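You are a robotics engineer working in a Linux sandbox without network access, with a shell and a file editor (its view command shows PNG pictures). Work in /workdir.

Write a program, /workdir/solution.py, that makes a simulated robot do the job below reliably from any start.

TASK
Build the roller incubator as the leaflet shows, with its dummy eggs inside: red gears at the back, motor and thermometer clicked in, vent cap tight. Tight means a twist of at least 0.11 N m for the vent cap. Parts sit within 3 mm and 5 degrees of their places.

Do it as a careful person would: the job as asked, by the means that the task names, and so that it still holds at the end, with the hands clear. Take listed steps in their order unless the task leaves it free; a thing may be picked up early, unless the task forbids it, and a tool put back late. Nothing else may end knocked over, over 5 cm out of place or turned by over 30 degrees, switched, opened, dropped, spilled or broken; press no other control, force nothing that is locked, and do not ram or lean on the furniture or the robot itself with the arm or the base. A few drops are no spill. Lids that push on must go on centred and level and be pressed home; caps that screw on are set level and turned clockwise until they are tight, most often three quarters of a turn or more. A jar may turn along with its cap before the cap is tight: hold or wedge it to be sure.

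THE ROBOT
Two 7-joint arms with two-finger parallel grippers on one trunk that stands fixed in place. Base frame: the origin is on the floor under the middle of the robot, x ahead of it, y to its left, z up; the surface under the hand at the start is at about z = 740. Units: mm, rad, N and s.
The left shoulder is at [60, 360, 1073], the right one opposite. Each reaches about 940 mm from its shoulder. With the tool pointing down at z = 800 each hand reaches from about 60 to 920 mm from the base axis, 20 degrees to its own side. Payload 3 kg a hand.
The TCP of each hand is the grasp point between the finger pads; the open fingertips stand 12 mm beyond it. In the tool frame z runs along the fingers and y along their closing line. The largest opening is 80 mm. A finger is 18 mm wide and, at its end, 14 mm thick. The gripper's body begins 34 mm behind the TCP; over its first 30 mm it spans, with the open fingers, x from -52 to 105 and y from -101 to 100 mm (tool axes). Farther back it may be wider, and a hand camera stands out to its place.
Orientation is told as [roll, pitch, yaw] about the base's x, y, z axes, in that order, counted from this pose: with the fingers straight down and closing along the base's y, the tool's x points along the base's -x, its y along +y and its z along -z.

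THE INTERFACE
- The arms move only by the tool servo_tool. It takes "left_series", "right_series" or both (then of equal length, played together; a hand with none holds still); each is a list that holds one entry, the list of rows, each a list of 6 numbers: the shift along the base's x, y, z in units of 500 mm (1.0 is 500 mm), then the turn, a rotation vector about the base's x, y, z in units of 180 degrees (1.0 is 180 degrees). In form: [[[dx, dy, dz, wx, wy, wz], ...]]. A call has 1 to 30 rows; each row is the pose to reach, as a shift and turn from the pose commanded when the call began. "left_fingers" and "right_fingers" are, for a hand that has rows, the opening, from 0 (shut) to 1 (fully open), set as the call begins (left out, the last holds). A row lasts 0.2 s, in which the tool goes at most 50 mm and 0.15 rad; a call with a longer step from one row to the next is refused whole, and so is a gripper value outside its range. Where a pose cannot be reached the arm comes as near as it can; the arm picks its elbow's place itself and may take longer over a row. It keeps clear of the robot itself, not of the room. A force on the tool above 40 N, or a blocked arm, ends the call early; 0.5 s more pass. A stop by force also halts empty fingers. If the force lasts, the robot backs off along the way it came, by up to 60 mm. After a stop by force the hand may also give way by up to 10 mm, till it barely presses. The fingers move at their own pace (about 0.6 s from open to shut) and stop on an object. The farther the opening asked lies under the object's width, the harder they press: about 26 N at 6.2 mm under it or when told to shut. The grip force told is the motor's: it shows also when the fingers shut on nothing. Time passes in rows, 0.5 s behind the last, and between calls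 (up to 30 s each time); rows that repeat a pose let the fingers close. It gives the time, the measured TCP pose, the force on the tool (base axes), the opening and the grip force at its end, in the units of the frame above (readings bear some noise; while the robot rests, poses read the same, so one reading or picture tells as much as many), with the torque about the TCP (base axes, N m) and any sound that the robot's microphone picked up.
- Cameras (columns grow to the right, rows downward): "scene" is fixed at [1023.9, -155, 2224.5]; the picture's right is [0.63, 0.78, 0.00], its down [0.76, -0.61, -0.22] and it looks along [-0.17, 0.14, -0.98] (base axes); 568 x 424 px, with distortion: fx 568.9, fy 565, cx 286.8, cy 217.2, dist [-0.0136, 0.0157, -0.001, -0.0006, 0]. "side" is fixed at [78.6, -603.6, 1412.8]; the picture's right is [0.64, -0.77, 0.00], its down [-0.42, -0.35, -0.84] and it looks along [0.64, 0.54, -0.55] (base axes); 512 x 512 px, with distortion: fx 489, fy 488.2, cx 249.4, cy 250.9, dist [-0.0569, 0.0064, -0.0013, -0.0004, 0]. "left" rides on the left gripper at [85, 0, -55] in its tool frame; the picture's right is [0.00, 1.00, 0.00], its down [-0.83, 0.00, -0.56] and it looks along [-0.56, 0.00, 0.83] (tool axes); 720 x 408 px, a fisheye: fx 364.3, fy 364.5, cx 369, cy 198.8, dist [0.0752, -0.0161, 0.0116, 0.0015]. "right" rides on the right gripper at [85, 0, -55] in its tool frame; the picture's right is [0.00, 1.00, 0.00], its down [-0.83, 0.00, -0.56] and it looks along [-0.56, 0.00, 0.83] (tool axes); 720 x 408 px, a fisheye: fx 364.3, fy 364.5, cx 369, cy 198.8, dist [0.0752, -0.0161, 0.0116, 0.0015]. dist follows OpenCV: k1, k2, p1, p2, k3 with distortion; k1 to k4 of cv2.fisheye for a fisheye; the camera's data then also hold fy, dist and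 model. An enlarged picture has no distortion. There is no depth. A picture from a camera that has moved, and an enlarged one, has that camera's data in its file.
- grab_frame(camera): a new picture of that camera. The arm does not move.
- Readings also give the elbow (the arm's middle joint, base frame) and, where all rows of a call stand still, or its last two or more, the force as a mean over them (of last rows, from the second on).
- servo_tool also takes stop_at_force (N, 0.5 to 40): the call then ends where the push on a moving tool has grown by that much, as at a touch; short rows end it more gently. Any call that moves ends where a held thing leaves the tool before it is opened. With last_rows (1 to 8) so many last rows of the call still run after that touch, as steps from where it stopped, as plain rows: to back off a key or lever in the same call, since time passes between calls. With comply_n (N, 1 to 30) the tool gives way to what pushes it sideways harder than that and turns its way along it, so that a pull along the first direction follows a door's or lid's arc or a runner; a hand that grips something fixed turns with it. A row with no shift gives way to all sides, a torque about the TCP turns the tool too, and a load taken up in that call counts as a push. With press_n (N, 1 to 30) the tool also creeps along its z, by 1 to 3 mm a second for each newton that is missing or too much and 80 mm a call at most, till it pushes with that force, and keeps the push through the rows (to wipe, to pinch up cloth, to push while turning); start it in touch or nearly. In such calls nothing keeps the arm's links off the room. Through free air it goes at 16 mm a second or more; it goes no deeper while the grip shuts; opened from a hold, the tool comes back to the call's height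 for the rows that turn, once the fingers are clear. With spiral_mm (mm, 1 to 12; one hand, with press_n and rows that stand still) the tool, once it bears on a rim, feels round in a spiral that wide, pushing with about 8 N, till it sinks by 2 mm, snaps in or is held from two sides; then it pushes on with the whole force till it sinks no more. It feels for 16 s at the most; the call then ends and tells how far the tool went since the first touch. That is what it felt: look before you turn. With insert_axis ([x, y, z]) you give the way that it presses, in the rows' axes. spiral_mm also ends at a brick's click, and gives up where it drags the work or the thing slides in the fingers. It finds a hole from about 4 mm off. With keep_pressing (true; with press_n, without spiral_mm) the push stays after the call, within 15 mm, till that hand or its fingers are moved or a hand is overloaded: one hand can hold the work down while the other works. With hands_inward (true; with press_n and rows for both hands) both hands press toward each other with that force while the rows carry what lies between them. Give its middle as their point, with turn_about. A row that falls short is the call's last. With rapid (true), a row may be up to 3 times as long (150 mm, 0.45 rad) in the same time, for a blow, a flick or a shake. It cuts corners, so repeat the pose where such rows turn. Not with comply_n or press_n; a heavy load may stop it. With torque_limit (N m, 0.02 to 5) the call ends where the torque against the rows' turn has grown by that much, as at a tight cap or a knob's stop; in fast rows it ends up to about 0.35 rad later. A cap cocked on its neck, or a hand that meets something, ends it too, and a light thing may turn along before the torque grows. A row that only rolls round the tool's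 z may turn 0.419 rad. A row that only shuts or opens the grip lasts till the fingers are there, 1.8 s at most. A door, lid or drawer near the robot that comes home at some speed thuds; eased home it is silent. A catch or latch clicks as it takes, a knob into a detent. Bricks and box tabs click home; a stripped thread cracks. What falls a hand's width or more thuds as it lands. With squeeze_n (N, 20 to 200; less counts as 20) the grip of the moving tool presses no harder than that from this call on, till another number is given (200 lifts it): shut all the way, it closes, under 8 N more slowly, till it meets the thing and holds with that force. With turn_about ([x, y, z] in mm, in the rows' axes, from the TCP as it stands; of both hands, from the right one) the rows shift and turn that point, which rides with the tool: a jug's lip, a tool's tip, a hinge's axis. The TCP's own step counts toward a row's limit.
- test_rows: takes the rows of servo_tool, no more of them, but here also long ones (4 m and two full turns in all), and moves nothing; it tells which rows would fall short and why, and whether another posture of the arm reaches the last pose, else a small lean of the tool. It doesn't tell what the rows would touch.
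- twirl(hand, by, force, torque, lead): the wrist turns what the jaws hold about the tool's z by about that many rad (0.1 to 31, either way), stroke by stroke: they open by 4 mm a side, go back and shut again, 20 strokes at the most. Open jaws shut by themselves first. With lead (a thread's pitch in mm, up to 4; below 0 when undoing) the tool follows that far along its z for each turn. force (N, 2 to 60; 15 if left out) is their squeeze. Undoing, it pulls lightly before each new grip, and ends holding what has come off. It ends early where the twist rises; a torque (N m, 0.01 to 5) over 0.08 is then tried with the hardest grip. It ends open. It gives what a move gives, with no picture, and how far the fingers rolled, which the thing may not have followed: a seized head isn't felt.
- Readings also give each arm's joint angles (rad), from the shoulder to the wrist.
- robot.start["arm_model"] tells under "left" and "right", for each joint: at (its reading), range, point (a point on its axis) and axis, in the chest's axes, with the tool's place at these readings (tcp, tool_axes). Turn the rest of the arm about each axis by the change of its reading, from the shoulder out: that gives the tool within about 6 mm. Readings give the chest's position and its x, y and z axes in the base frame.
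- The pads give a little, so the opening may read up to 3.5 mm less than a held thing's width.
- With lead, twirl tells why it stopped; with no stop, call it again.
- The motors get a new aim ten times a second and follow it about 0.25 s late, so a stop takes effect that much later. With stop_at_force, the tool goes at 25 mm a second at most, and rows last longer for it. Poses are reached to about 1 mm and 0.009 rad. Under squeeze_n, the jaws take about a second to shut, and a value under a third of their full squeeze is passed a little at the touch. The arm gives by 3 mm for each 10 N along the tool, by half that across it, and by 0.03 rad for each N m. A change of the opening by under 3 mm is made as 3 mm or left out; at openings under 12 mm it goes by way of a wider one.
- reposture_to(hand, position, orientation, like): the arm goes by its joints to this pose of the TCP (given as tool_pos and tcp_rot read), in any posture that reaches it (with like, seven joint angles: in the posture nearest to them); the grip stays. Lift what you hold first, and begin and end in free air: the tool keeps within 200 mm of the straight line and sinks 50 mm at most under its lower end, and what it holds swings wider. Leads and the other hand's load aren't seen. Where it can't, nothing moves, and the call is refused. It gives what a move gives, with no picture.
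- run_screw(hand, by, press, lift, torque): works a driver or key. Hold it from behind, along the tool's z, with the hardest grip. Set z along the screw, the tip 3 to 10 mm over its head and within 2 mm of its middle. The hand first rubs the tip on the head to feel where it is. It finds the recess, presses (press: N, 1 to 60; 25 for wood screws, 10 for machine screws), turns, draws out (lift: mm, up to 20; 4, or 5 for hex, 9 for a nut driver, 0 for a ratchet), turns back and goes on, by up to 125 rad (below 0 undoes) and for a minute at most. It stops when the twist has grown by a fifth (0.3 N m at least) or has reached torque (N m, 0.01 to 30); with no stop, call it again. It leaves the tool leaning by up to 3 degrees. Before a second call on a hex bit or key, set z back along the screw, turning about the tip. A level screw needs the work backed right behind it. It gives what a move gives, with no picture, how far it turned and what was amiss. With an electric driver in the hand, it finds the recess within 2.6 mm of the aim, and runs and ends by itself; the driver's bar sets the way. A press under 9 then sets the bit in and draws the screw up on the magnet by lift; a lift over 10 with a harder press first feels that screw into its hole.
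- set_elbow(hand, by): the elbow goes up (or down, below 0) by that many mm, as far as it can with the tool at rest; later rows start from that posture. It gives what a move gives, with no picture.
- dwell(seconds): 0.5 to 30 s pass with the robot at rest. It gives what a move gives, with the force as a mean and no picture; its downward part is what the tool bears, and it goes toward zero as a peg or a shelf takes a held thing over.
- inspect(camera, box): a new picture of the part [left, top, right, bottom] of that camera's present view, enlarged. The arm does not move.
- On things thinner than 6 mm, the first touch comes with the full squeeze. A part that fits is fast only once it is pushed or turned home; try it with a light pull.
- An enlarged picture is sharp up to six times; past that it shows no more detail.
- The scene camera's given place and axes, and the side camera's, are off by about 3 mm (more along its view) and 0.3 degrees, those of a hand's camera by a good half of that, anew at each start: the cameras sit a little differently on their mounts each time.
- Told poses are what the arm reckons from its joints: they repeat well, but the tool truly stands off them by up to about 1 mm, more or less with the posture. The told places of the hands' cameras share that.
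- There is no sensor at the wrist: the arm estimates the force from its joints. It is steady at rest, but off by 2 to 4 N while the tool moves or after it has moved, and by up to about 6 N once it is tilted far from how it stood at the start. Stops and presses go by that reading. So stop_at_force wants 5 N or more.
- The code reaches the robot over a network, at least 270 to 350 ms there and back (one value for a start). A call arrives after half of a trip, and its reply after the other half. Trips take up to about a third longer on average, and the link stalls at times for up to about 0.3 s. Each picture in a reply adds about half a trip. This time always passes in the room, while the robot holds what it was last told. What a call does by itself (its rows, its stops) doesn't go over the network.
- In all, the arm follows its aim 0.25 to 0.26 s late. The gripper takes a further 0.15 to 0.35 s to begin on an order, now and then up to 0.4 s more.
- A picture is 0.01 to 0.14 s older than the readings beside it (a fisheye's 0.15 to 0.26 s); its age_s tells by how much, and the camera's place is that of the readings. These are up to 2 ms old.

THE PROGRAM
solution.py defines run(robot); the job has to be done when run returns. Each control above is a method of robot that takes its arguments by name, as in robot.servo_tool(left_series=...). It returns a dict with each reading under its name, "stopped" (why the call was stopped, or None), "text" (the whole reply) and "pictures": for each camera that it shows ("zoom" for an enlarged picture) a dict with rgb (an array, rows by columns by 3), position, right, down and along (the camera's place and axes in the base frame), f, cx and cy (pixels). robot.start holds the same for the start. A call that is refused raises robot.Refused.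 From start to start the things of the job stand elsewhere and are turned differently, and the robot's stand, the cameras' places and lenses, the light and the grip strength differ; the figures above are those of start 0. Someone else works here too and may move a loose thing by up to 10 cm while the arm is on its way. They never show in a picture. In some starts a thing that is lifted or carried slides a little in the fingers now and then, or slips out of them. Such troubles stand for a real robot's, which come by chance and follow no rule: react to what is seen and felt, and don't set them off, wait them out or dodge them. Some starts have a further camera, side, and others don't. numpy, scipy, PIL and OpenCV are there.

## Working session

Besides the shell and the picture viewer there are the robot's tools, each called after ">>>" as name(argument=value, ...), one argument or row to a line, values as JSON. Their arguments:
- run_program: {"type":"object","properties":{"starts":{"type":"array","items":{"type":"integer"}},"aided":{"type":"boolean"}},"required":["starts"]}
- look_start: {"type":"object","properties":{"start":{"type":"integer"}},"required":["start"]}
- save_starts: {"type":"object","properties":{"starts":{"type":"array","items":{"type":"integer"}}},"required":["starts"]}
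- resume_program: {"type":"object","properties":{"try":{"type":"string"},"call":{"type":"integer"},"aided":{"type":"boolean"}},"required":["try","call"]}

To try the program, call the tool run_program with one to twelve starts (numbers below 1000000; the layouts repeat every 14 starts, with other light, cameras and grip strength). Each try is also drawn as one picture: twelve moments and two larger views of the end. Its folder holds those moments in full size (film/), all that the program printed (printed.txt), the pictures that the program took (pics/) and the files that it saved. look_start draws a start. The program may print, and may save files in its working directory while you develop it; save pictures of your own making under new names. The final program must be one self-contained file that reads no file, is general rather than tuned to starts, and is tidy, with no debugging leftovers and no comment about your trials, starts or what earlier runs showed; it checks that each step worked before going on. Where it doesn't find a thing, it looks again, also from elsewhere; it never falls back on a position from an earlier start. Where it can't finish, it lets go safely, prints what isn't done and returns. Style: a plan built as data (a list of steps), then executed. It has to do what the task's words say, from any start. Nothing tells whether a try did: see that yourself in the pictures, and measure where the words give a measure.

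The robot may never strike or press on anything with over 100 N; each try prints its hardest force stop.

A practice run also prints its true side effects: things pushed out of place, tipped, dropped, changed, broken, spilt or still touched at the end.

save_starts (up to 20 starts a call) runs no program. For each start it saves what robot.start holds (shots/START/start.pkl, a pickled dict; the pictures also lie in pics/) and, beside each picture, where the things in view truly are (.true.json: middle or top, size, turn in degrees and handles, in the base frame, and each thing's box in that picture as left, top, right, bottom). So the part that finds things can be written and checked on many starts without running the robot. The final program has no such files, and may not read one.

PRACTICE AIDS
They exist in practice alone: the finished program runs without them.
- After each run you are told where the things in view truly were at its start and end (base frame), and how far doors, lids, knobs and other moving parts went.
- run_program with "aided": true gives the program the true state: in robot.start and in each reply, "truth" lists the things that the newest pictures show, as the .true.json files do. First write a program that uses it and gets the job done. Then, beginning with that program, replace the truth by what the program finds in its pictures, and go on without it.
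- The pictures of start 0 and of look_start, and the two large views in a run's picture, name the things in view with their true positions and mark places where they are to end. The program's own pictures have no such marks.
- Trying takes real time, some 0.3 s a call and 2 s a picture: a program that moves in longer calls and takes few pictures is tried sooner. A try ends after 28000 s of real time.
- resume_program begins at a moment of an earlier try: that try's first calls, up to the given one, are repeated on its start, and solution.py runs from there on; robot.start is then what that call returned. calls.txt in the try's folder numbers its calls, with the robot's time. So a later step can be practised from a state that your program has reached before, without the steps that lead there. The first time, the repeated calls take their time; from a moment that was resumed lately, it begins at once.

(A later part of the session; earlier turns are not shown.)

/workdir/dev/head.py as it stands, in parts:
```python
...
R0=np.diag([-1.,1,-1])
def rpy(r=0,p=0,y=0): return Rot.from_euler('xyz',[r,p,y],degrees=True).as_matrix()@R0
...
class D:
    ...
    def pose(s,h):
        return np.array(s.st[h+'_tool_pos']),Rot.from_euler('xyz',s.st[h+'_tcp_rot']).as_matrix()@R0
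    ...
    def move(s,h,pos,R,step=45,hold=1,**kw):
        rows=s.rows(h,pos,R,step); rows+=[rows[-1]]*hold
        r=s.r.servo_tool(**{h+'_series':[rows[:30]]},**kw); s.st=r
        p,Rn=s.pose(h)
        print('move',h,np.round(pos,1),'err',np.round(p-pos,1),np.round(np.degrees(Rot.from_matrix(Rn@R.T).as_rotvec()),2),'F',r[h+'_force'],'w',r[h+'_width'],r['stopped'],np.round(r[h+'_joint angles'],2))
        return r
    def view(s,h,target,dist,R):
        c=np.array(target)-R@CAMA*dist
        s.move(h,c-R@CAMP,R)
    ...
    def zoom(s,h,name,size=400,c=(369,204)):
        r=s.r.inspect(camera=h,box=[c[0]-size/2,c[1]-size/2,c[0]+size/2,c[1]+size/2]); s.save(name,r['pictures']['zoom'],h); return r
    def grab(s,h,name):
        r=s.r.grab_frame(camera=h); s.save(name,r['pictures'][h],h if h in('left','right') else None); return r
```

```bash
cd /workdir; cat runs/005_start12/printed.txt | head -20; cat > dev/sheet.py <<'E'
import sys,cv2,numpy as np
out=sys.argv[1]; cols=int(sys.argv[2]); size=int(sys.argv[3]); fs=sys.argv[4:]
I=[]
for f in fs:
    i=cv2.imread(f); s=size/max(i.shape[:2]); i=cv2.resize(i,None,fx=s,fy=s,interpolation=cv2.INTER_AREA if s<1 else cv2.INTER_CUBIC)
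    cv2.putText(i,f.split('/')[-1][:-4],(4,16),0,0.55,(0,255,255),1); I.append(i)
H=max(i.shape[0] for i in I); W=max(i.shape[1] for i in I)
I=[np.pad(i,((0,H-i.shape[0]),(0,W-i.shape[1]),(0,0))) for i in I]
while len(I)%cols: I.append(I[0]*0)
cv2.imwrite(out,np.vstack([np.hstack(I[i:i+cols]) for i in range(0,len(I),cols)]))
E
d=runs/005_start12; python3 dev/sheet.py pics/s.png 2 720 $d/base[0-3].png
```

```text
move right [ 520 -400 1100] err [-0.1 -0.4 -0.5] [0.11 0.   0.  ] F [1.1, 0.5, -0.9] w 80.0 None [-0.   -0.28 -0.08  2.3  -0.02  1.12 -0.07]
move left [801.4  50.  976.9] err [-87.   44.4  33.1] [ 1.000e-02 -1.074e+01  1.100e-01] F [-0.3, -0.3, -0.1] w 80.0 None [0.31 1.07 0.1  0.51 0.06 1.95 0.39]
move left [679.2  50.  963. ] err [-0.1  0.4  0.5] [ 0.11  0.17 -0.  ] F [1.0, 0.3, 0.7] w 80.0 None [ 0.4   0.55  0.07  1.57 -0.04  1.03  0.49]
move left [618.2  50.  922.7] err [-0.4 -1.   0.1] [-0.11 -0.11 -0.33] F [-0.5, -0.7, 0.2] w 80.0 None [ 0.58  0.36 -0.07  2.09 -0.37  0.41  0.83]
move left [721.1 122.6 963. ] err [ 0.   1.1 -0.3] [0.2  0.11 0.18] F [0.8, -0.5, -0.5] w 80.0 None [ 0.15  0.59  0.24  1.52 -0.16  1.05 -0.61]
move left [804.9 122.6 963. ] err [-0.  -0.5  0. ] [-0.1   0.06  0.08] F [0.9, -0.5, -1.4] w 80.0 None [ 0.12  0.96  0.37  0.91 -0.3   1.32 -1.68]
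move left [734.3 -28.8 963. ] err [14.1 30.5 -0.8] [-1.00e-02 -1.20e-01  3.25e+01] F [0.6, 0.0, -0.5] w 80.0 None [-0.07  1.49  1.72  0.92 -1.6   1.73 -3.64]
move left [835.6   8.1 963. ] err [-61.   -4.8   0.7] [ -0.33   0.17 -32.2 ] F [0.3, 1.2, -0.2] w 80.0 None [ 0.19  1.46  1.67  0.44 -1.6   1.72 -3.58]
move left [ 600  250 1050] err [  85.9 -122.5  -44. ] [-0.18 -0.5  24.54] F [0.6, -0.9, -0.3] w 80.0 None [-0.56  1.62  1.92  1.57 -1.63  1.91 -3.64]
move left [637.9 419.  851.9] err [  48.4 -291.8  154.1] [ 20.2  -19.26  92.99] F [1.4, -0.4, -0.2] w 80.0 None [-0.55  1.62  1.92  1.57 -1.63  1.91 -3.64]
move left [565.6 419.  842.6] err [ 120.7 -291.8  163.4] [-16.88  14.98  93.4 ] F [1.4, -0.4, -0.2] w 80.0 None [-0.55  1.62  1.92  1.57 -1.63  1.91 -3.64]
move left [707.9 322.  847.9] err [ -21.6 -194.8  158.1] [ 20.2  -19.26  92.99] F [1.2, -0.4, -0.1] w 80.0 None [-0.55  1.62  1.92  1.57 -1.63  1.91 -3.64]
move left [635.6 322.  838.6] err [  50.7 -194.8  167.4] [-16.88  14.98  93.4 ] F [1.4, -0.5, -0.1] w 80.0 None [-0.55  1.62  1.92  1.57 -1.63  1.91 -3.64]
move left [681.9 204.  838.9] err [  4.4 -76.8 167.1] [ 20.2  -19.26  92.99] F [1.4, -0.5, -0.2] w 80.0 None [-0.55  1.62  1.92  1.57 -1.63  1.91 -3.64]
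move left [609.6 204.  829.6] err [ 76.7 -76.8 176.4] [-16.88  14.98  93.4 ] F [1.3, -0.4, -0.1] w 80.0 None [-0.55  1.62  1.92  1.57 -1.63  1.91 -3.64]
move left [693.6 513.  861.6] err [  -7.3 -385.8  144.4] [ 20.2  -19.26  92.99] F [1.4, -0.6, -0.1] w 80.0 None [-0.55  1.62  1.92  1.57 -1.63  1.91 -3.64]
move left [608.4 513.  844.2] err [  77.9 -385.8  161.8] [-16.88  14.98  93.4 ] F [1.4, -0.5, 0.0] w 80.0 None [-0.55  1.62  1.92  1.57 -1.63  1.91 -3.64]
move left [632.4  82.  877.4] err [ 53.9  45.2 128.6] [ 20.2  -19.26  92.99] F [1.4, -0.4, 0.0] w 80.0 None [-0.55  1.62  1.92  1.57 -1.63  1.91 -3.64]
move left [534.1  82.  851.9] err [152.2  45.2 154.1] [-16.88  14.98  93.4 ] F [1.4, -0.3, -0.2] w 80.0 None [-0.55  1.62  1.92  1.57 -1.63  1.91 -3.64]
move left [ 798.6  375.  1032. ] err [-112.3 -247.8  -26. ] [ 7.85 -7.86 94.31] F [1.5, -0.4, -0.2] w 80.0 None [-0.55  1.62  1.92  1.57 -1.63  1.91 -3.64]
```

View /workdir/pics/s.png

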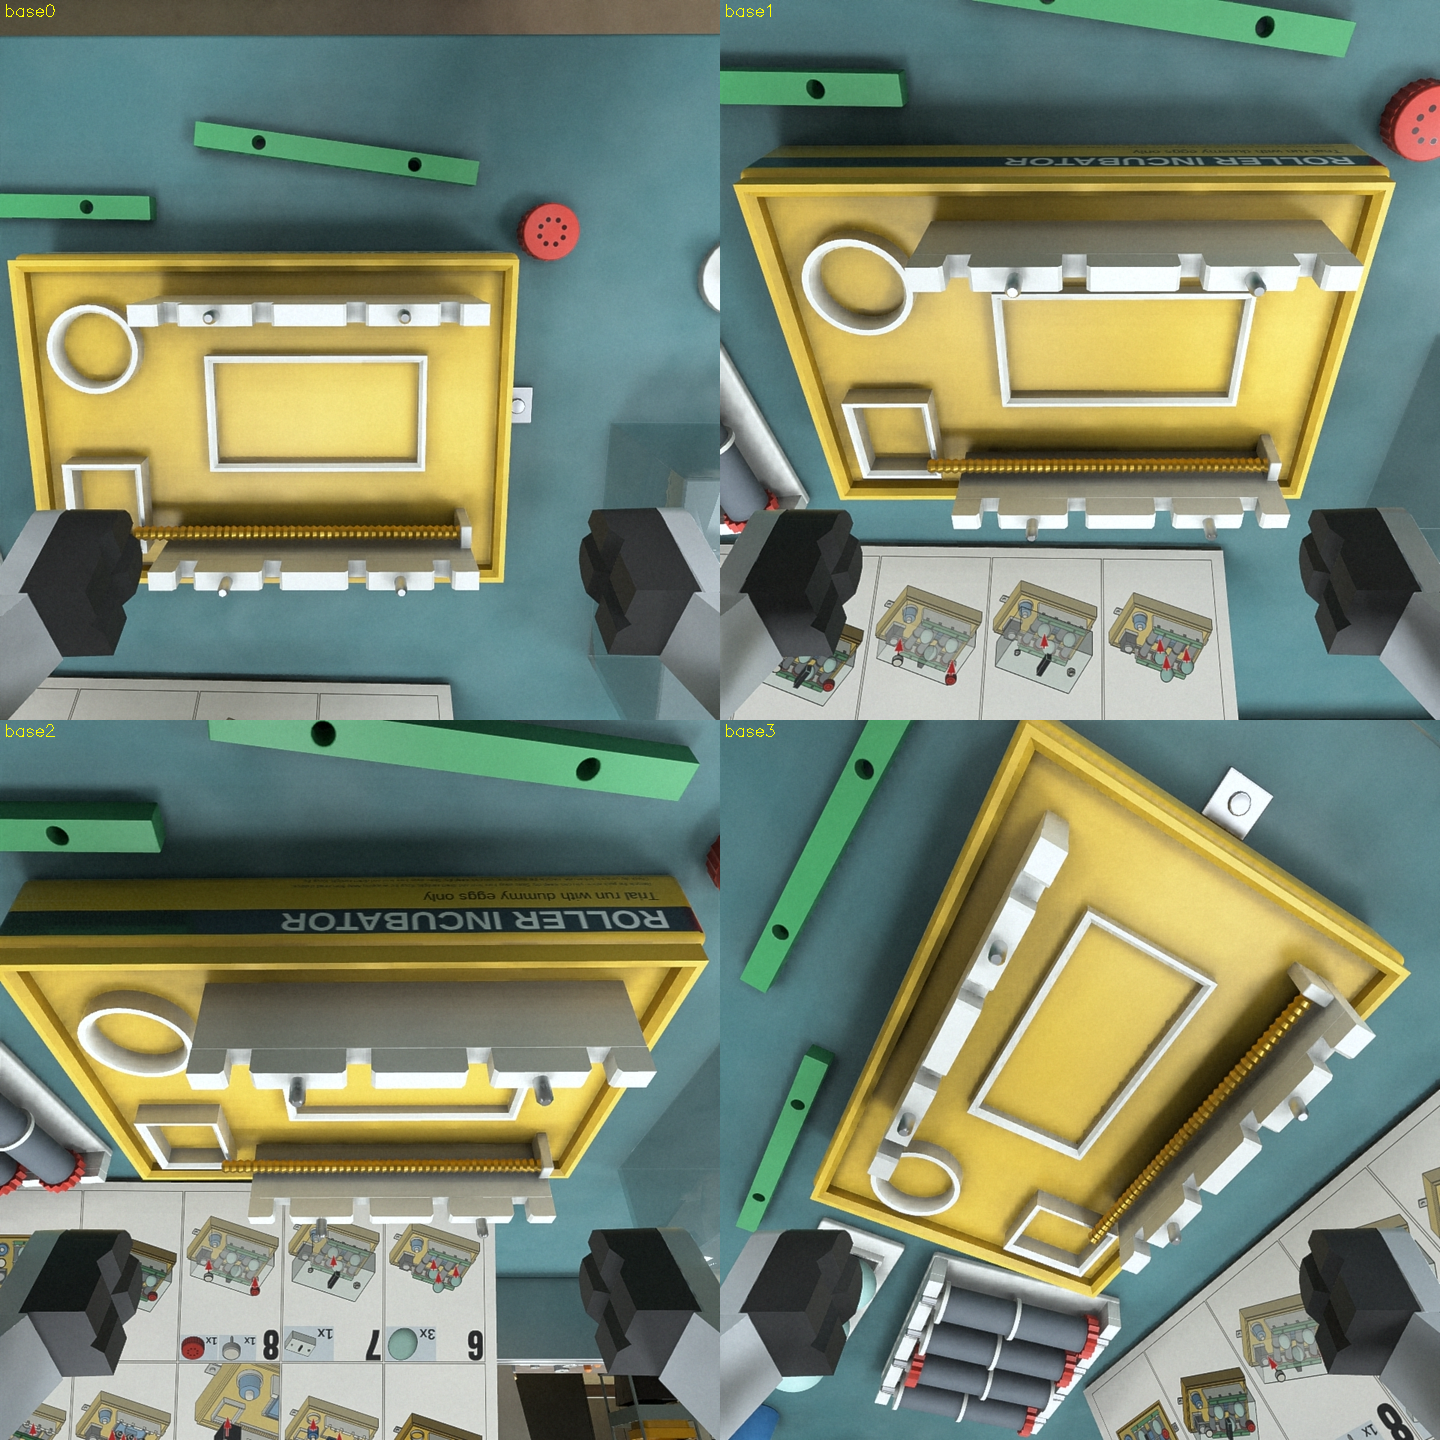

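```bash
cd /workdir; d=runs/005_start12; python3 dev/sheet.py pics/s.png 3 600 $d/motor[0-2].png $d/pot[0-2].png;  python3 dev/sheet.py pics/s2.png 3 640 $d/egg[0-2].png $d/roll[0-2].png; python3 -c "
import pickle
s=pickle.load(open('/workdir/shots/12/start.pkl','rb'))
import pprint; pprint.pprint(s['arm_model'],width=200)
s=pickle.load(open('/workdir/shots/2/start.pkl','rb'))
import pprint; pprint.pprint(s['arm_model'],width=200)"
```

```text
{'left': {'at': [0.25988, -0.17139, 0.08465, 2.23018, 0.01588, 1.08402, 0.33406],
          'axis': [[0.0, 0.0, -1.0], [0.257, 0.9664, 0.0], [0.1649, -0.0438, -0.9853], [0.3366, 0.9416, 0.0144], [-0.8338, 0.2908, 0.4692], [0.3296, 0.9441, 0.0005], [0.0013, -0.0009, 1.0]],
          'point': [[60.0, 360.0, 0.0], [60.0, 360.0, 0.0], [7.9, 373.9, 311.4], [84.4, 346.3, 325.4], [440.7, 220.6, 218.0], [440.7, 220.6, 218.0], [523.6, 191.7, 110.9]],
          'range': [[-2.86234, 2.86234], [-1.72788, 1.72788], [-2.86234, 2.86234], [0.10472, 3.03687], [-2.86234, 2.86234], [-0.57596, 3.12414], [-3.64774, 2.07694]],
          'slides': [False, False, False, False, False, False, False],
          'tcp': [523.5, 191.8, 10.9],
          'tool_axes': [[-1.0, 0.0018, 0.0013], [0.0018, 1.0, 0.0009], [-0.0013, 0.0009, -1.0]]},
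 'right': {'at': [0.1117, -0.47019, 0.09983, 2.44538, 0.04974, 1.16413, 0.18204],
           'axis': [[0.0, 0.0, 1.0], [-0.1115, 0.9938, 0.0], [-0.4502, -0.0505, 0.8915], [-0.1991, 0.9789, -0.0451], [0.9037, 0.1656, -0.3949], [-0.1801, 0.9837, 0.0006], [0.0006, 0.0007, -1.0]],
           'point': [[60.0, -360.0, 0.0], [60.0, -360.0, 0.0], [-82.3, -376.0, 281.7], [-10.5, -359.6, 318.9], [367.8, -286.2, 243.0], [367.8, -286.2, 243.0], [454.5, -270.3, 136.0]],
           'range': [[-2.86234, 2.86234], [-1.72788, 1.72788], [-2.86234, 2.86234], [0.10472, 3.03687], [-2.86234, 2.86234], [-0.57596, 3.12414], [-3.64774, 2.07694]],
           'slides': [False, False, False, False, False, False, False],
           'tcp': [454.5, -270.2, 36.0],
           'tool_axes': [[-1.0, 0.001, -0.0006], [0.001, 1.0, 0.0007], [0.0006, 0.0007, -1.0]]}}
{'left': {'at': [0.1508, -0.20281, 0.09948, 2.36841, 0.02443, 0.97512, 0.23475],
          'axis': [[0.0, 0.0, -1.0], [0.1502, 0.9887, 0.0], [0.1991, -0.0303, -0.9795], [0.2457, 0.9691, 0.02], [-0.8051, 0.1925, 0.561], [0.2324, 0.9726, -0.0002], [-0.0001, 0.0002, 1.0]],
          'point': [[60.0, 360.0, 0.0], [60.0, 360.0, 0.0], [-2.9, 369.6, 309.5], [75.3, 349.4, 326.1], [429.0, 262.7, 178.9], [429.0, 262.7, 178.9], [514.6, 242.3, 71.9]],
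          'range': [[-2.86234, 2.86234], [-1.72788, 1.72788], [-2.86234, 2.86234], [0.10472, 3.03687], [-2.86234, 2.86234], [-0.57596, 3.12414], [-3.64774, 2.07694]],
          'slides': [False, False, False, False, False, False, False],
          'tcp': [514.6, 242.2, -28.1],
          'tool_axes': [[-1.0, -0.0002, -0.0001], [-0.0002, 1.0, -0.0002], [0.0001, -0.0002, -1.0]]},
 'right': {'at': [0.23387, -0.0555, 0.08186, 2.24275, 0.00611, 0.954, 0.31381],
           'axis': [[0.0, 0.0, 1.0], [-0.2317, 0.9728, 0.0], [-0.054, -0.0129, 0.9985], [-0.3104, 0.9506, -0.0045], [0.7764, 0.2507, -0.5783], [-0.307, 0.9517, 0.0004], [0.0001, 0.0005, -1.0]],
           'point': [[60.0, -360.0, 0.0], [60.0, -360.0, 0.0], [42.9, -364.1, 315.5], [121.2, -338.5, 320.1], [464.6, -227.1, 165.3], [464.6, -227.1, 165.3], [548.4, -200.0, 58.4]],
           'range': [[-2.86234, 2.86234], [-1.72788, 1.72788], [-2.86234, 2.86234], [0.10472, 3.03687], [-2.86234, 2.86234], [-0.57596, 3.12414], [-3.64774, 2.07694]],
           'slides': [False, False, False, False, False, False, False],
           'tcp': [548.4, -200.0, -41.6],
           'tool_axes': [[-1.0, 0.0017, -0.0001], [0.0017, 1.0, 0.0005], [0.0001, 0.0005, -1.0]]}}
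```

View /workdir/pics/s.png

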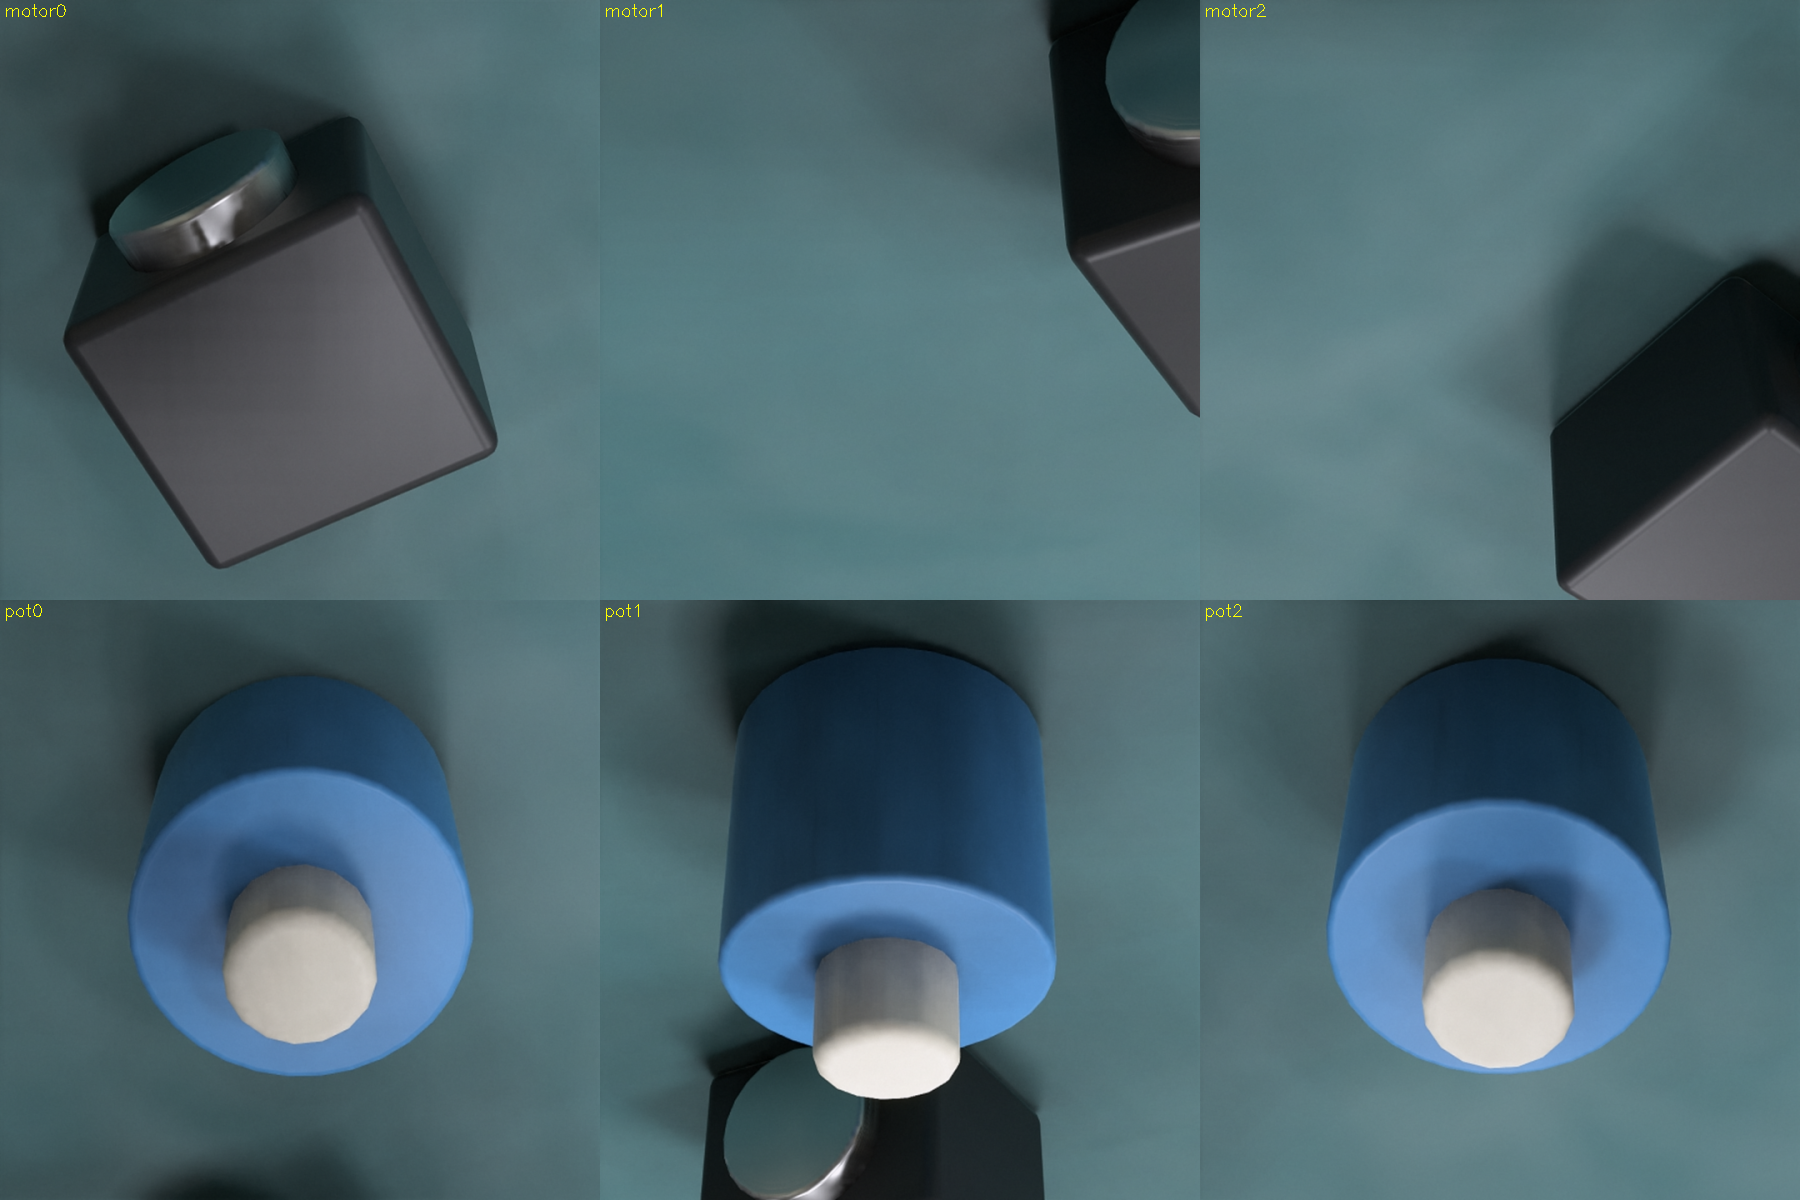

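View /workdir/pics/s2.png

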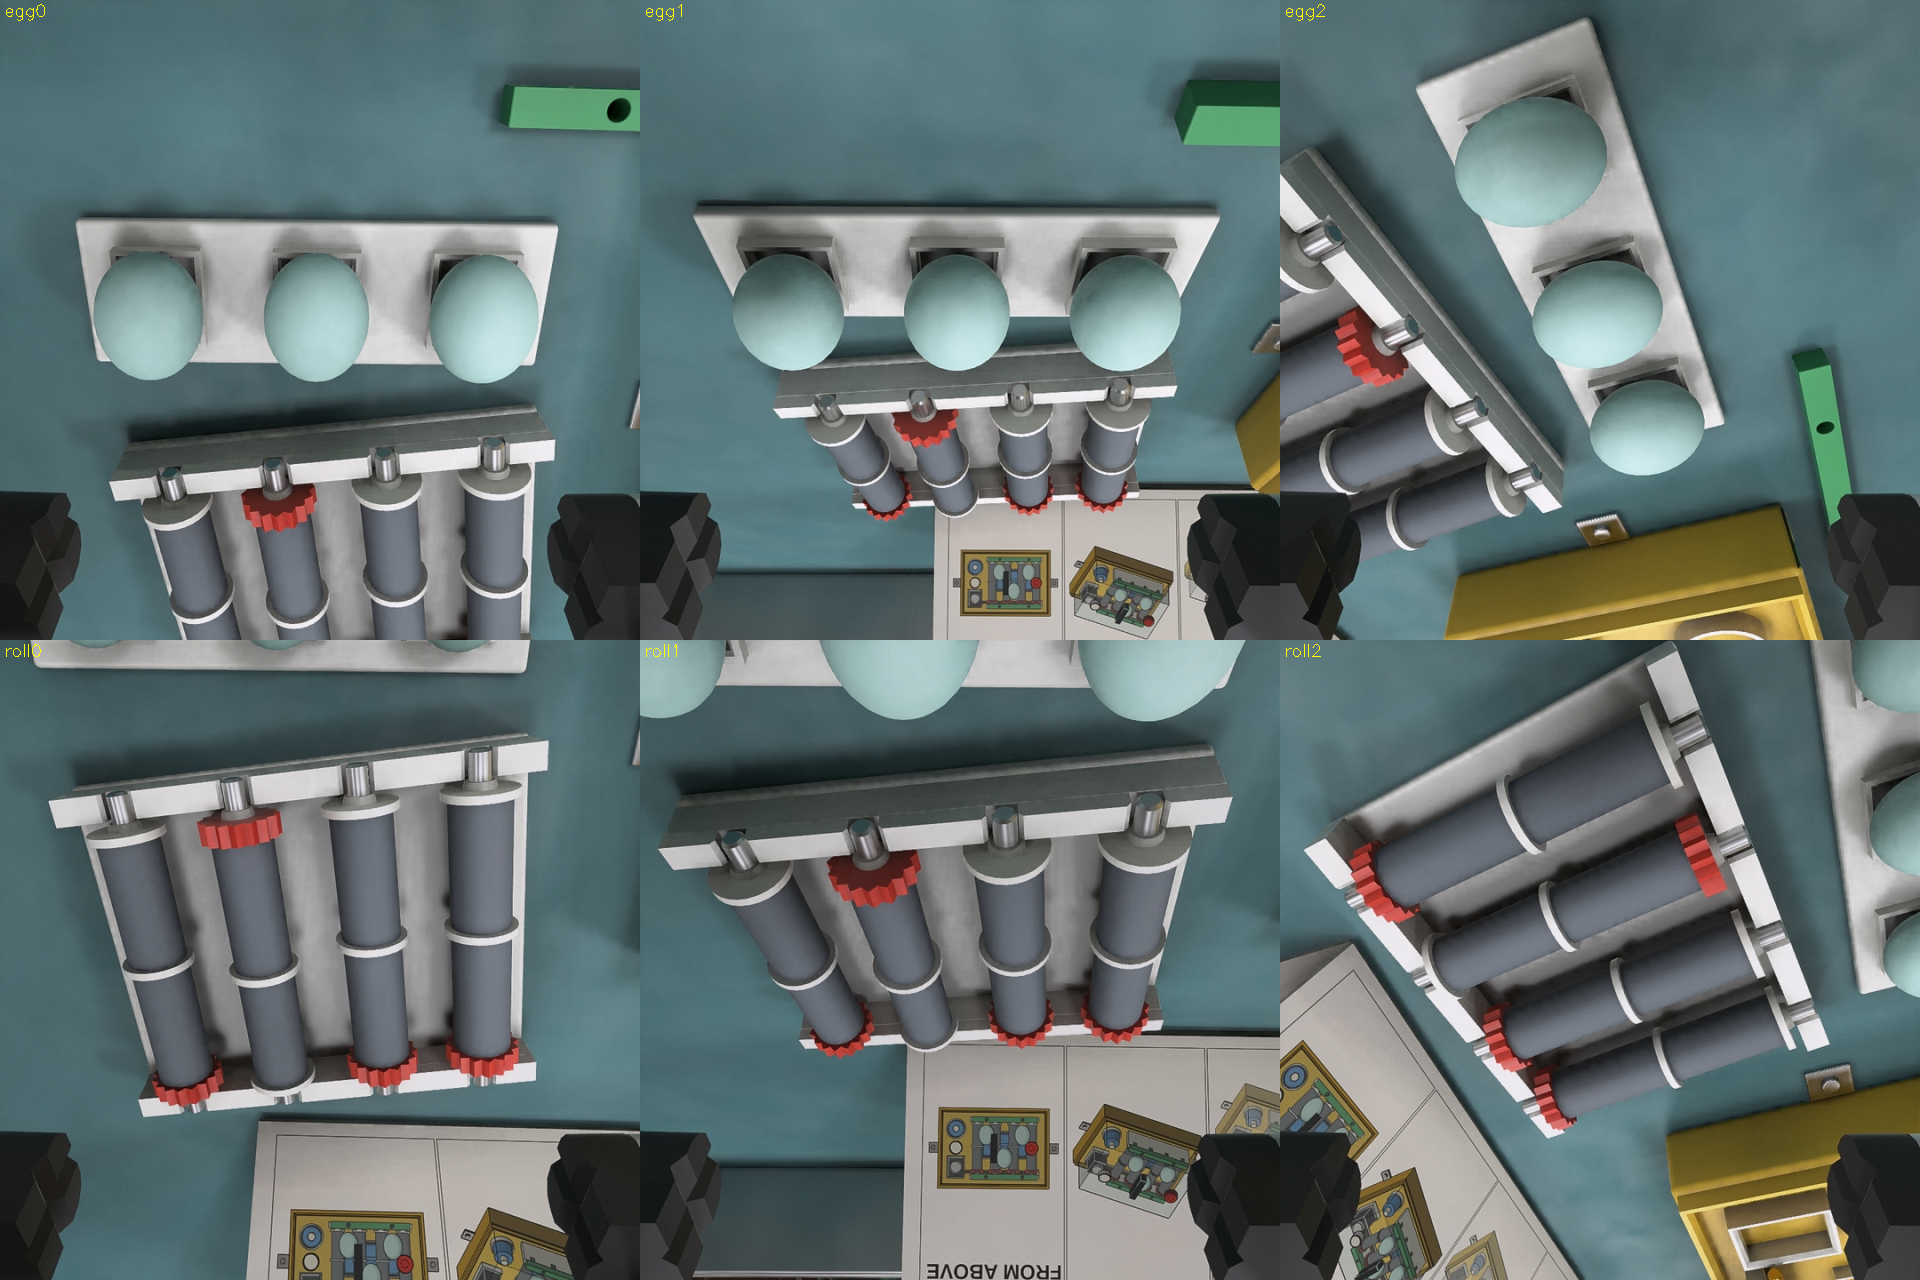

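```bash
cd /workdir; cat > dev/kin.py <<'E'
import numpy as np
from scipy.spatial.transform import Rotation as Rot
def unit(v): return v/(np.linalg.norm(v,axis=-1,keepdims=True)+1e-12)
def dot(a,b): return (a*b).sum(-1)
def ang(a,b,n): return np.arctan2(dot(np.cross(a,b),n),dot(a,b))
class Kin:
    UP,FORE,OFF,WOFF,HAND=316.,384.,82.5,88.,207.
    def __init__(s,m,chest):
        s.m=m; s.S=np.array(m['point'][0])+chest; s.chest=np.array(chest); s.sg=m['axis'][0][2]; s.rng=np.array(m['range'])
    def fk(s,q):
        m=s.m; R=np.eye(3); t=np.zeros(3)
        for a,p,d in zip(m['axis'],m['point'],np.array(q)-m['at']):
            r=Rot.from_rotvec(unit(np.array(a))*d).as_matrix(); t=t+R@(p-r@p); R=R@r
        return R@m['tcp']+t+s.chest, R@np.array(m['tool_axes']).T
    def ik(s,P,R,q7):
        """P (N,3), R (N,3,3), q7 (M,) -> q (N,M,2,7), ok, elbow, wrist"""
        x,y,z=[R[:,None,None,:,i] for i in range(3)]
        a=(s.sg*q7)[None,:,None,None]
        u=-x*np.cos(a)+y*np.sin(a)
        W=P[:,None,None]-s.HAND*z-s.WOFF*u
        v=W-s.S; d=np.linalg.norm(v,axis=-1); v=v/d[...,None]
        l1,l2=np.hypot(s.UP,s.OFF),np.hypot(s.FORE,s.OFF); b1,b2=np.arctan2(s.OFF,s.UP),np.arctan2(s.OFF,s.FORE)
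        c=(d*d-l1*l1-l2*l2)/(2*l1*l2); ok=np.abs(c)<1
        q4=np.arccos(np.clip(c,-1,1))+b1+b2
        beta=np.arccos(np.clip((d*d+l2*l2-l1*l1)/(2*d*l2),-1,1))+b2
        vz,vu=dot(v,z),dot(v,u); c=np.cos(beta)/np.hypot(vz,vu); ok=ok&(np.abs(c)<=1)
        q6=np.arctan2(vu,vz)+np.arccos(np.clip(c,-1,1))*np.array([-1,1])
        f=z*np.cos(q6)[...,None]+u*np.sin(q6)[...,None]
        a4=unit(np.cross(v,f)); a6=np.cross(u,z)
        q5=s.sg*ang(a4,a6,f)
        n=np.cross(f,a4)
        E=W-s.FORE*f-s.OFF*n
        a3=f*np.cos(q4)[...,None]+n*np.sin(q4)[...,None]
        flip=np.where(a3[...,0]<0,-1,1)
        q1=np.arctan2(a3[...,1]*flip,a3[...,0]*flip); q2=np.arccos(np.clip(a3[...,2],-1,1))*flip
        a2=np.stack([-np.sin(q1),np.cos(q1),0*q1],-1)
        q3=s.sg*ang(a2,a4,a3)
        q=np.stack(np.broadcast_arrays(s.sg*q1,q2,q3,q4,q5,q6,q7[None,:,None]),-1)
        return q,ok&np.ones(q.shape[:-1],bool),E,W+0*E
E
cat > tmp4.py <<'E'
import pickle,sys,glob,numpy as np
sys.path.insert(0,'dev')
from kin import *
np.set_printoptions(precision=3,suppress=True,linewidth=200)
s=pickle.load(open('shots/12/start.pkl','rb'))
print([k for k in s])
K={h:Kin(s['arm_model'][h],[0,0,1073]) for h in('left','right')}
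for f in sorted(glob.glob('runs/005_start12/*.pkl')):
    p=pickle.load(open(f,'rb'))
    k=K[p['hand']]; P,R=k.fk(p['q'])
    q,ok,E,W=k.ik(p['tool'][0][None],p['tool'][1][None],np.array([p['q'][6]]))
    print(f[-12:],p['hand'],P-p['tool'][0],np.array(p['q']),q[0,0,0],q[0,0,1],ok.ravel())
E
python3 tmp4.py
```

```text
['stopped', 'text', 'time', 'left_tool_pos', 'left_tcp_rot', 'left_force', 'left_torque', 'left_width', 'left_grasp_force', 'left_joint angles', 'left_elbow', 'right_tool_pos', 'right_tcp_rot', 'right_force', 'right_torque', 'right_width', 'right_grasp_force', 'right_joint angles', 'right_elbow', 'chest position', 'chest axes', 'pictures', 'arm_model']
t12/bar0.pkl left [-0.164 -0.141  0.002] [-0.553  1.618  1.918  1.566 -1.628  1.913 -3.641] [-0.594  1.48   1.795  1.567 -1.484  1.789 -3.641] [-0.543  1.645  1.944  1.567 -1.658  1.937 -3.641] [ True  True]
t12/bar1.pkl left [-0.164 -0.141  0.002] [-0.553  1.618  1.918  1.566 -1.628  1.913 -3.641] [-0.594  1.48   1.795  1.567 -1.484  1.789 -3.641] [-0.543  1.645  1.944  1.567 -1.658  1.937 -3.641] [ True  True]
12/base0.pkl left [0.383 0.424 0.004] [0.309 1.072 0.101 0.506 0.061 1.946 0.387] [0.307 1.048 0.101 0.549 0.062 1.925 0.387] [ 0.4    1.641 -2.936  0.549  3.079  2.422  0.387] [ True  True]
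12/base1.pkl left [ 0.187 -0.365  0.06 ] [ 0.405  0.546  0.072  1.574 -0.044  1.026  0.489] [ 0.405  0.546  0.071  1.575 -0.044  1.027  0.489] [ 0.431  2.276  3.104  1.575 -3.098  2.443  0.489] [ True  True]
12/base2.pkl left [ 0.044 -0.301  0.351] [ 0.581  0.358 -0.07   2.093 -0.367  0.407  0.829] [ 0.589  0.358 -0.079  2.094 -0.364  0.405  0.829] [-0.256  2.493  2.281  2.094 -2.778  2.196  0.829] [ True  True]
12/base3.pkl left [ 0.088  0.554 -0.058] [ 0.152  0.59   0.239  1.522 -0.155  1.051 -0.613] [ 0.152  0.591  0.24   1.521 -0.156  1.052 -0.613] [ 0.229  2.245  3.005  1.521 -2.985  2.41  -0.613] [ True  True]
12/base4.pkl left [0.457 0.235 0.191] [ 0.12   0.96   0.367  0.911 -0.305  1.316 -1.676] [ 0.122  0.956  0.363  0.917 -0.303  1.312 -1.676] [ 0.164  1.916  2.868  0.917 -2.839  2.11  -1.676] [ True  True]
12/base5.pkl left [-0.512 -0.223 -0.257] [-0.068  1.494  1.716  0.92  -1.599  1.733 -3.641] [-0.074  1.433  1.606  0.92  -1.484  1.681 -3.641] [-0.063  1.524  1.771  0.92  -1.657  1.758 -3.641] [ True  True]
12/base6.pkl left [ 0.349  0.448 -0.809] [ 0.194  1.456  1.669  0.445 -1.604  1.717 -3.583] [ 0.188  1.372  1.347  0.467 -1.277  1.65  -3.583] [ 0.198  1.522  1.928  0.467 -1.865  1.774 -3.583] [False False]
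t12/cap0.pkl left [-0.164 -0.141  0.002] [-0.553  1.618  1.918  1.566 -1.628  1.913 -3.641] [-0.594  1.48   1.795  1.567 -1.484  1.789 -3.641] [-0.543  1.645  1.944  1.567 -1.658  1.937 -3.641] [ True  True]
t12/cap1.pkl left [-0.164 -0.141  0.002] [-0.553  1.618  1.918  1.566 -1.628  1.913 -3.641] [-0.594  1.48   1.795  1.567 -1.484  1.789 -3.641] [-0.543  1.645  1.944  1.567 -1.658  1.937 -3.641] [ True  True]
2/cover0.pkl left [-0.164 -0.141  0.002] [-0.553  1.618  1.918  1.566 -1.628  1.913 -3.641] [-0.594  1.48   1.795  1.567 -1.484  1.789 -3.641] [-0.543  1.645  1.944  1.567 -1.658  1.937 -3.641] [ True  True]
2/cover1.pkl left [-0.164 -0.141  0.002] [-0.553  1.618  1.918  1.566 -1.628  1.913 -3.641] [-0.594  1.48   1.795  1.567 -1.484  1.789 -3.641] [-0.543  1.645  1.944  1.567 -1.658  1.937 -3.641] [ True  True]
t12/egg0.pkl right [-0.344  0.285 -0.7  ] [ 0.065  0.588  0.12   1.662 -0.04   1.073  0.192] [ 0.064  0.588  0.121  1.66  -0.042  1.075  0.192] [ 0.166  2.413 -3.133  1.66  -3.1    2.566  0.192] [ True  True]
t12/egg1.pkl right [ 0.722 -0.153  0.746] [ 0.213  0.347 -0.049  2.321 -0.286  0.133  0.45 ] [ 0.213  0.348 -0.049  2.322 -0.287  0.133  0.45 ] [-0.858  2.773  2.061  2.322 -2.855  2.129  0.45 ] [ True  True]
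t12/egg2.pkl right [0.097 0.041 0.171] [-0.239  0.538  0.389  1.841 -0.274  0.817 -0.929] [-0.236  0.537  0.386  1.842 -0.273  0.816 -0.929] [-0.176  2.517  2.828  1.842 -2.869  2.426 -0.929] [ True  True]
2/motor0.pkl right [0.054 0.694 0.238] [-0.15   1.241 -0.094  0.597  0.061  1.468 -0.202] [-0.15   1.239 -0.096  0.602  0.062  1.464 -0.202] [-0.171  1.896 -3.111  0.602  3.08   2.009 -0.202] [ True  True]
2/motor1.pkl right [ 0.129 -0.759  0.11 ] [-0.208  0.744  0.005  1.705  0.188  0.363 -0.368] [-0.208  0.744  0.005  1.706  0.189  0.363 -0.368] [ 0.215  2.565 -2.619  1.706  2.953  1.876 -0.368] [ True  True]
2/motor2.pkl right [ 0.162 -1.126  0.194] [-0.311  1.021  0.162  1.056 -0.155  1.075 -1.377] [-0.311  1.02   0.163  1.059 -0.156  1.074 -1.377] [-0.313  2.166  2.974  1.059 -2.986  2.023 -1.377] [ True  True]
t12/pan0.pkl left [-0.164 -0.141  0.002] [-0.553  1.618  1.918  1.566 -1.628  1.913 -3.641] [-0.594  1.48   1.795  1.567 -1.484  1.789 -3.641] [-0.543  1.645  1.944  1.567 -1.658  1.937 -3.641] [ True  True]
t12/pan1.pkl left [-0.164 -0.141  0.002] [-0.553  1.618  1.918  1.566 -1.628  1.913 -3.641] [-0.594  1.48   1.795  1.567 -1.484  1.789 -3.641] [-0.543  1.645  1.944  1.567 -1.658  1.937 -3.641] [ True  True]
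t12/pot0.pkl right [-0.364  1.01  -0.217] [-0.099  0.674 -0.054  1.62   0.003  1.018 -0.143] [-0.101  0.674 -0.053  1.619  0.003  1.017 -0.143] [-0.178  2.455  3.096  1.619  3.139  2.473 -0.143] [ True  True]
t12/pot1.pkl right [ 0.123 -1.246  0.37 ] [-0.25   0.457  0.094  2.227  0.162  0.119 -0.333] [-0.245  0.457  0.092  2.228  0.164  0.118 -0.333] [ 0.668  2.85  -2.265  2.228  2.977  2.068 -0.333] [ True  True]
t12/pot2.pkl right [ 0.06  -0.308  0.203] [-0.412  0.607  0.255  1.803 -0.208  0.756 -1.272] [-0.412  0.607  0.255  1.804 -0.208  0.754 -1.272] [-0.424  2.568  2.872  1.804 -2.934  2.348 -1.272] [ True  True]
12/roll0.pkl right [ 0.216 -0.25  -0.011] [ 0.113  1.206  0.15   0.497 -0.11   1.609  0.183] [ 0.112  1.208  0.156  0.493 -0.116  1.612  0.183] [ 0.132  1.743  3.061  0.493 -3.025  2.056  0.183] [ True  True]
12/roll1.pkl right [-0.07  -0.782 -0.126] [ 0.061  0.555  0.115  1.901 -0.326  0.358  0.44 ] [ 0.064  0.555  0.113  1.9   -0.325  0.358  0.44 ] [-0.439  2.537  2.432  1.9   -2.816  2.001  0.44 ] [ True  True]
12/roll2.pkl right [-0.049 -0.076 -0.442] [-0.154  0.953  0.421  1.07  -0.365  1.19  -0.984] [-0.156  0.954  0.424  1.068 -0.368  1.192 -0.984] [-0.12   2.052  2.786  1.068 -2.774  2.104 -0.984] [ True  True]
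2/stand0.pkl left [-0.164 -0.141  0.002] [-0.553  1.618  1.918  1.566 -1.628  1.913 -3.641] [-0.594  1.48   1.795  1.567 -1.484  1.789 -3.641] [-0.543  1.645  1.944  1.567 -1.658  1.937 -3.641] [ True  True]
2/stand1.pkl left [-0.164 -0.141  0.002] [-0.553  1.618  1.918  1.566 -1.628  1.913 -3.641] [-0.594  1.48   1.795  1.567 -1.484  1.789 -3.641] [-0.543  1.645  1.944  1.567 -1.658  1.937 -3.641] [ True  True]
2/therm0.pkl left [-0.164 -0.141  0.002] [-0.553  1.618  1.918  1.566 -1.628  1.913 -3.641] [-0.594  1.48   1.795  1.567 -1.484  1.789 -3.641] [-0.543  1.645  1.944  1.567 -1.658  1.937 -3.641] [ True  True]
2/therm1.pkl left [-0.164 -0.141  0.002] [-0.553  1.618  1.918  1.566 -1.628  1.913 -3.641] [-0.594  1.48   1.795  1.567 -1.484  1.789 -3.641] [-0.543  1.645  1.944  1.567 -1.658  1.937 -3.641] [ True  True]
```

```bash
cd /workdir; cat >> dev/head.py <<'E'
def split(R,h):
    z=R[:,2]; ax=np.cross([0,0,-1.],z); n=np.linalg.norm(ax); t=ax/(n+1e-12)*np.arctan2(n,-z[2])
    Y=Rot.from_rotvec(-t).as_matrix()@R@R0.T; y=np.arctan2(Y[1,0],Y[0,0])
    mid=-1.0 if h=='left' else 1.0
    return t,(y-mid+np.pi)%(2*np.pi)-np.pi+mid
def rows2(s,h,pos,R,step=45,astep=0.13):
    p0,r0=s.pose(h); t0,y0=split(r0,h); t1,y1=split(R,h); d=np.array(pos)-p0
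    n=int(max(np.linalg.norm(d)/step,(np.linalg.norm(t1-t0)+abs(y1-y0))/astep))+1
    out=[]
    for i in range(n):
        f=(i+1)/n; r=Rot.from_rotvec(t0+(t1-t0)*f).as_matrix()@Rot.from_rotvec([0,0,y0+(y1-y0)*f]).as_matrix()@R0
        out.append(list(d*f/500)+list(Rot.from_matrix(r@r0.T).as_rotvec()/np.pi))
    return out
D.rows=rows2
E
cat dev/head.py > solution.py; cat >> solution.py <<'E'
def run(robot):
    d=D(robot)
    d.move('right',[520,-400,1100],rpy())
    for name,T,dist,size in [('therm',[613,419,760],200,140),('stand',[683,322,756],200,140),('cap',[657,204,747],200,120),('pan',[672,513,750],220,260),('bar',[614,82,746],220,330),('cover',[860,375,800],330,380),('neck',[860,470,835],200,100),('grommet',[860,280,835],200,100),('handle',[860,375,840],200,200)]:
        for j,(p,y) in enumerate([(25 if T[0]<800 else 5,0),(-25,0),(0,-70)]):
            d.view('left',T,dist,rpy(0,p,y)); d.zoom('left',name+str(j),size)
    d.move('left',[620,200,1000],rpy())
    # hand from the other hand
    d.move('right',[600,-130,1060],rpy(0,-56,90))
    for j,y in enumerate([0,-90,-180]):
        d.move('left',[600,150,980],rpy(0,0,y))
        d.zoom('right','hand%d'%j,400)
        d.zoom('right','fing%d'%j,160,(369,150))
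    d.move('left',[600,150,980],rpy(0,0,-90),left_fingers=0.4)
    d.zoom('right','fing3',160,(369,150))
    d.zoom('left','own40',400)
    d.move('left',[600,150,980],rpy(0,0,-90),left_fingers=0.0,hold=4)
    d.zoom('right','fing4',160,(369,150))
    d.zoom('left','own0',400)
    d.move('left',[550,400,1050],rpy(0,0,0),left_fingers=1.0)
    d.move('right',[600,-200,1060],rpy(0,0,0))
    d.move('right',[880,-190,900],rpy(0,-30,0))
    d.grab('right','leaf')
    d.zoom('right','above',200,(369,204))
E
```

```text
(no output)
```

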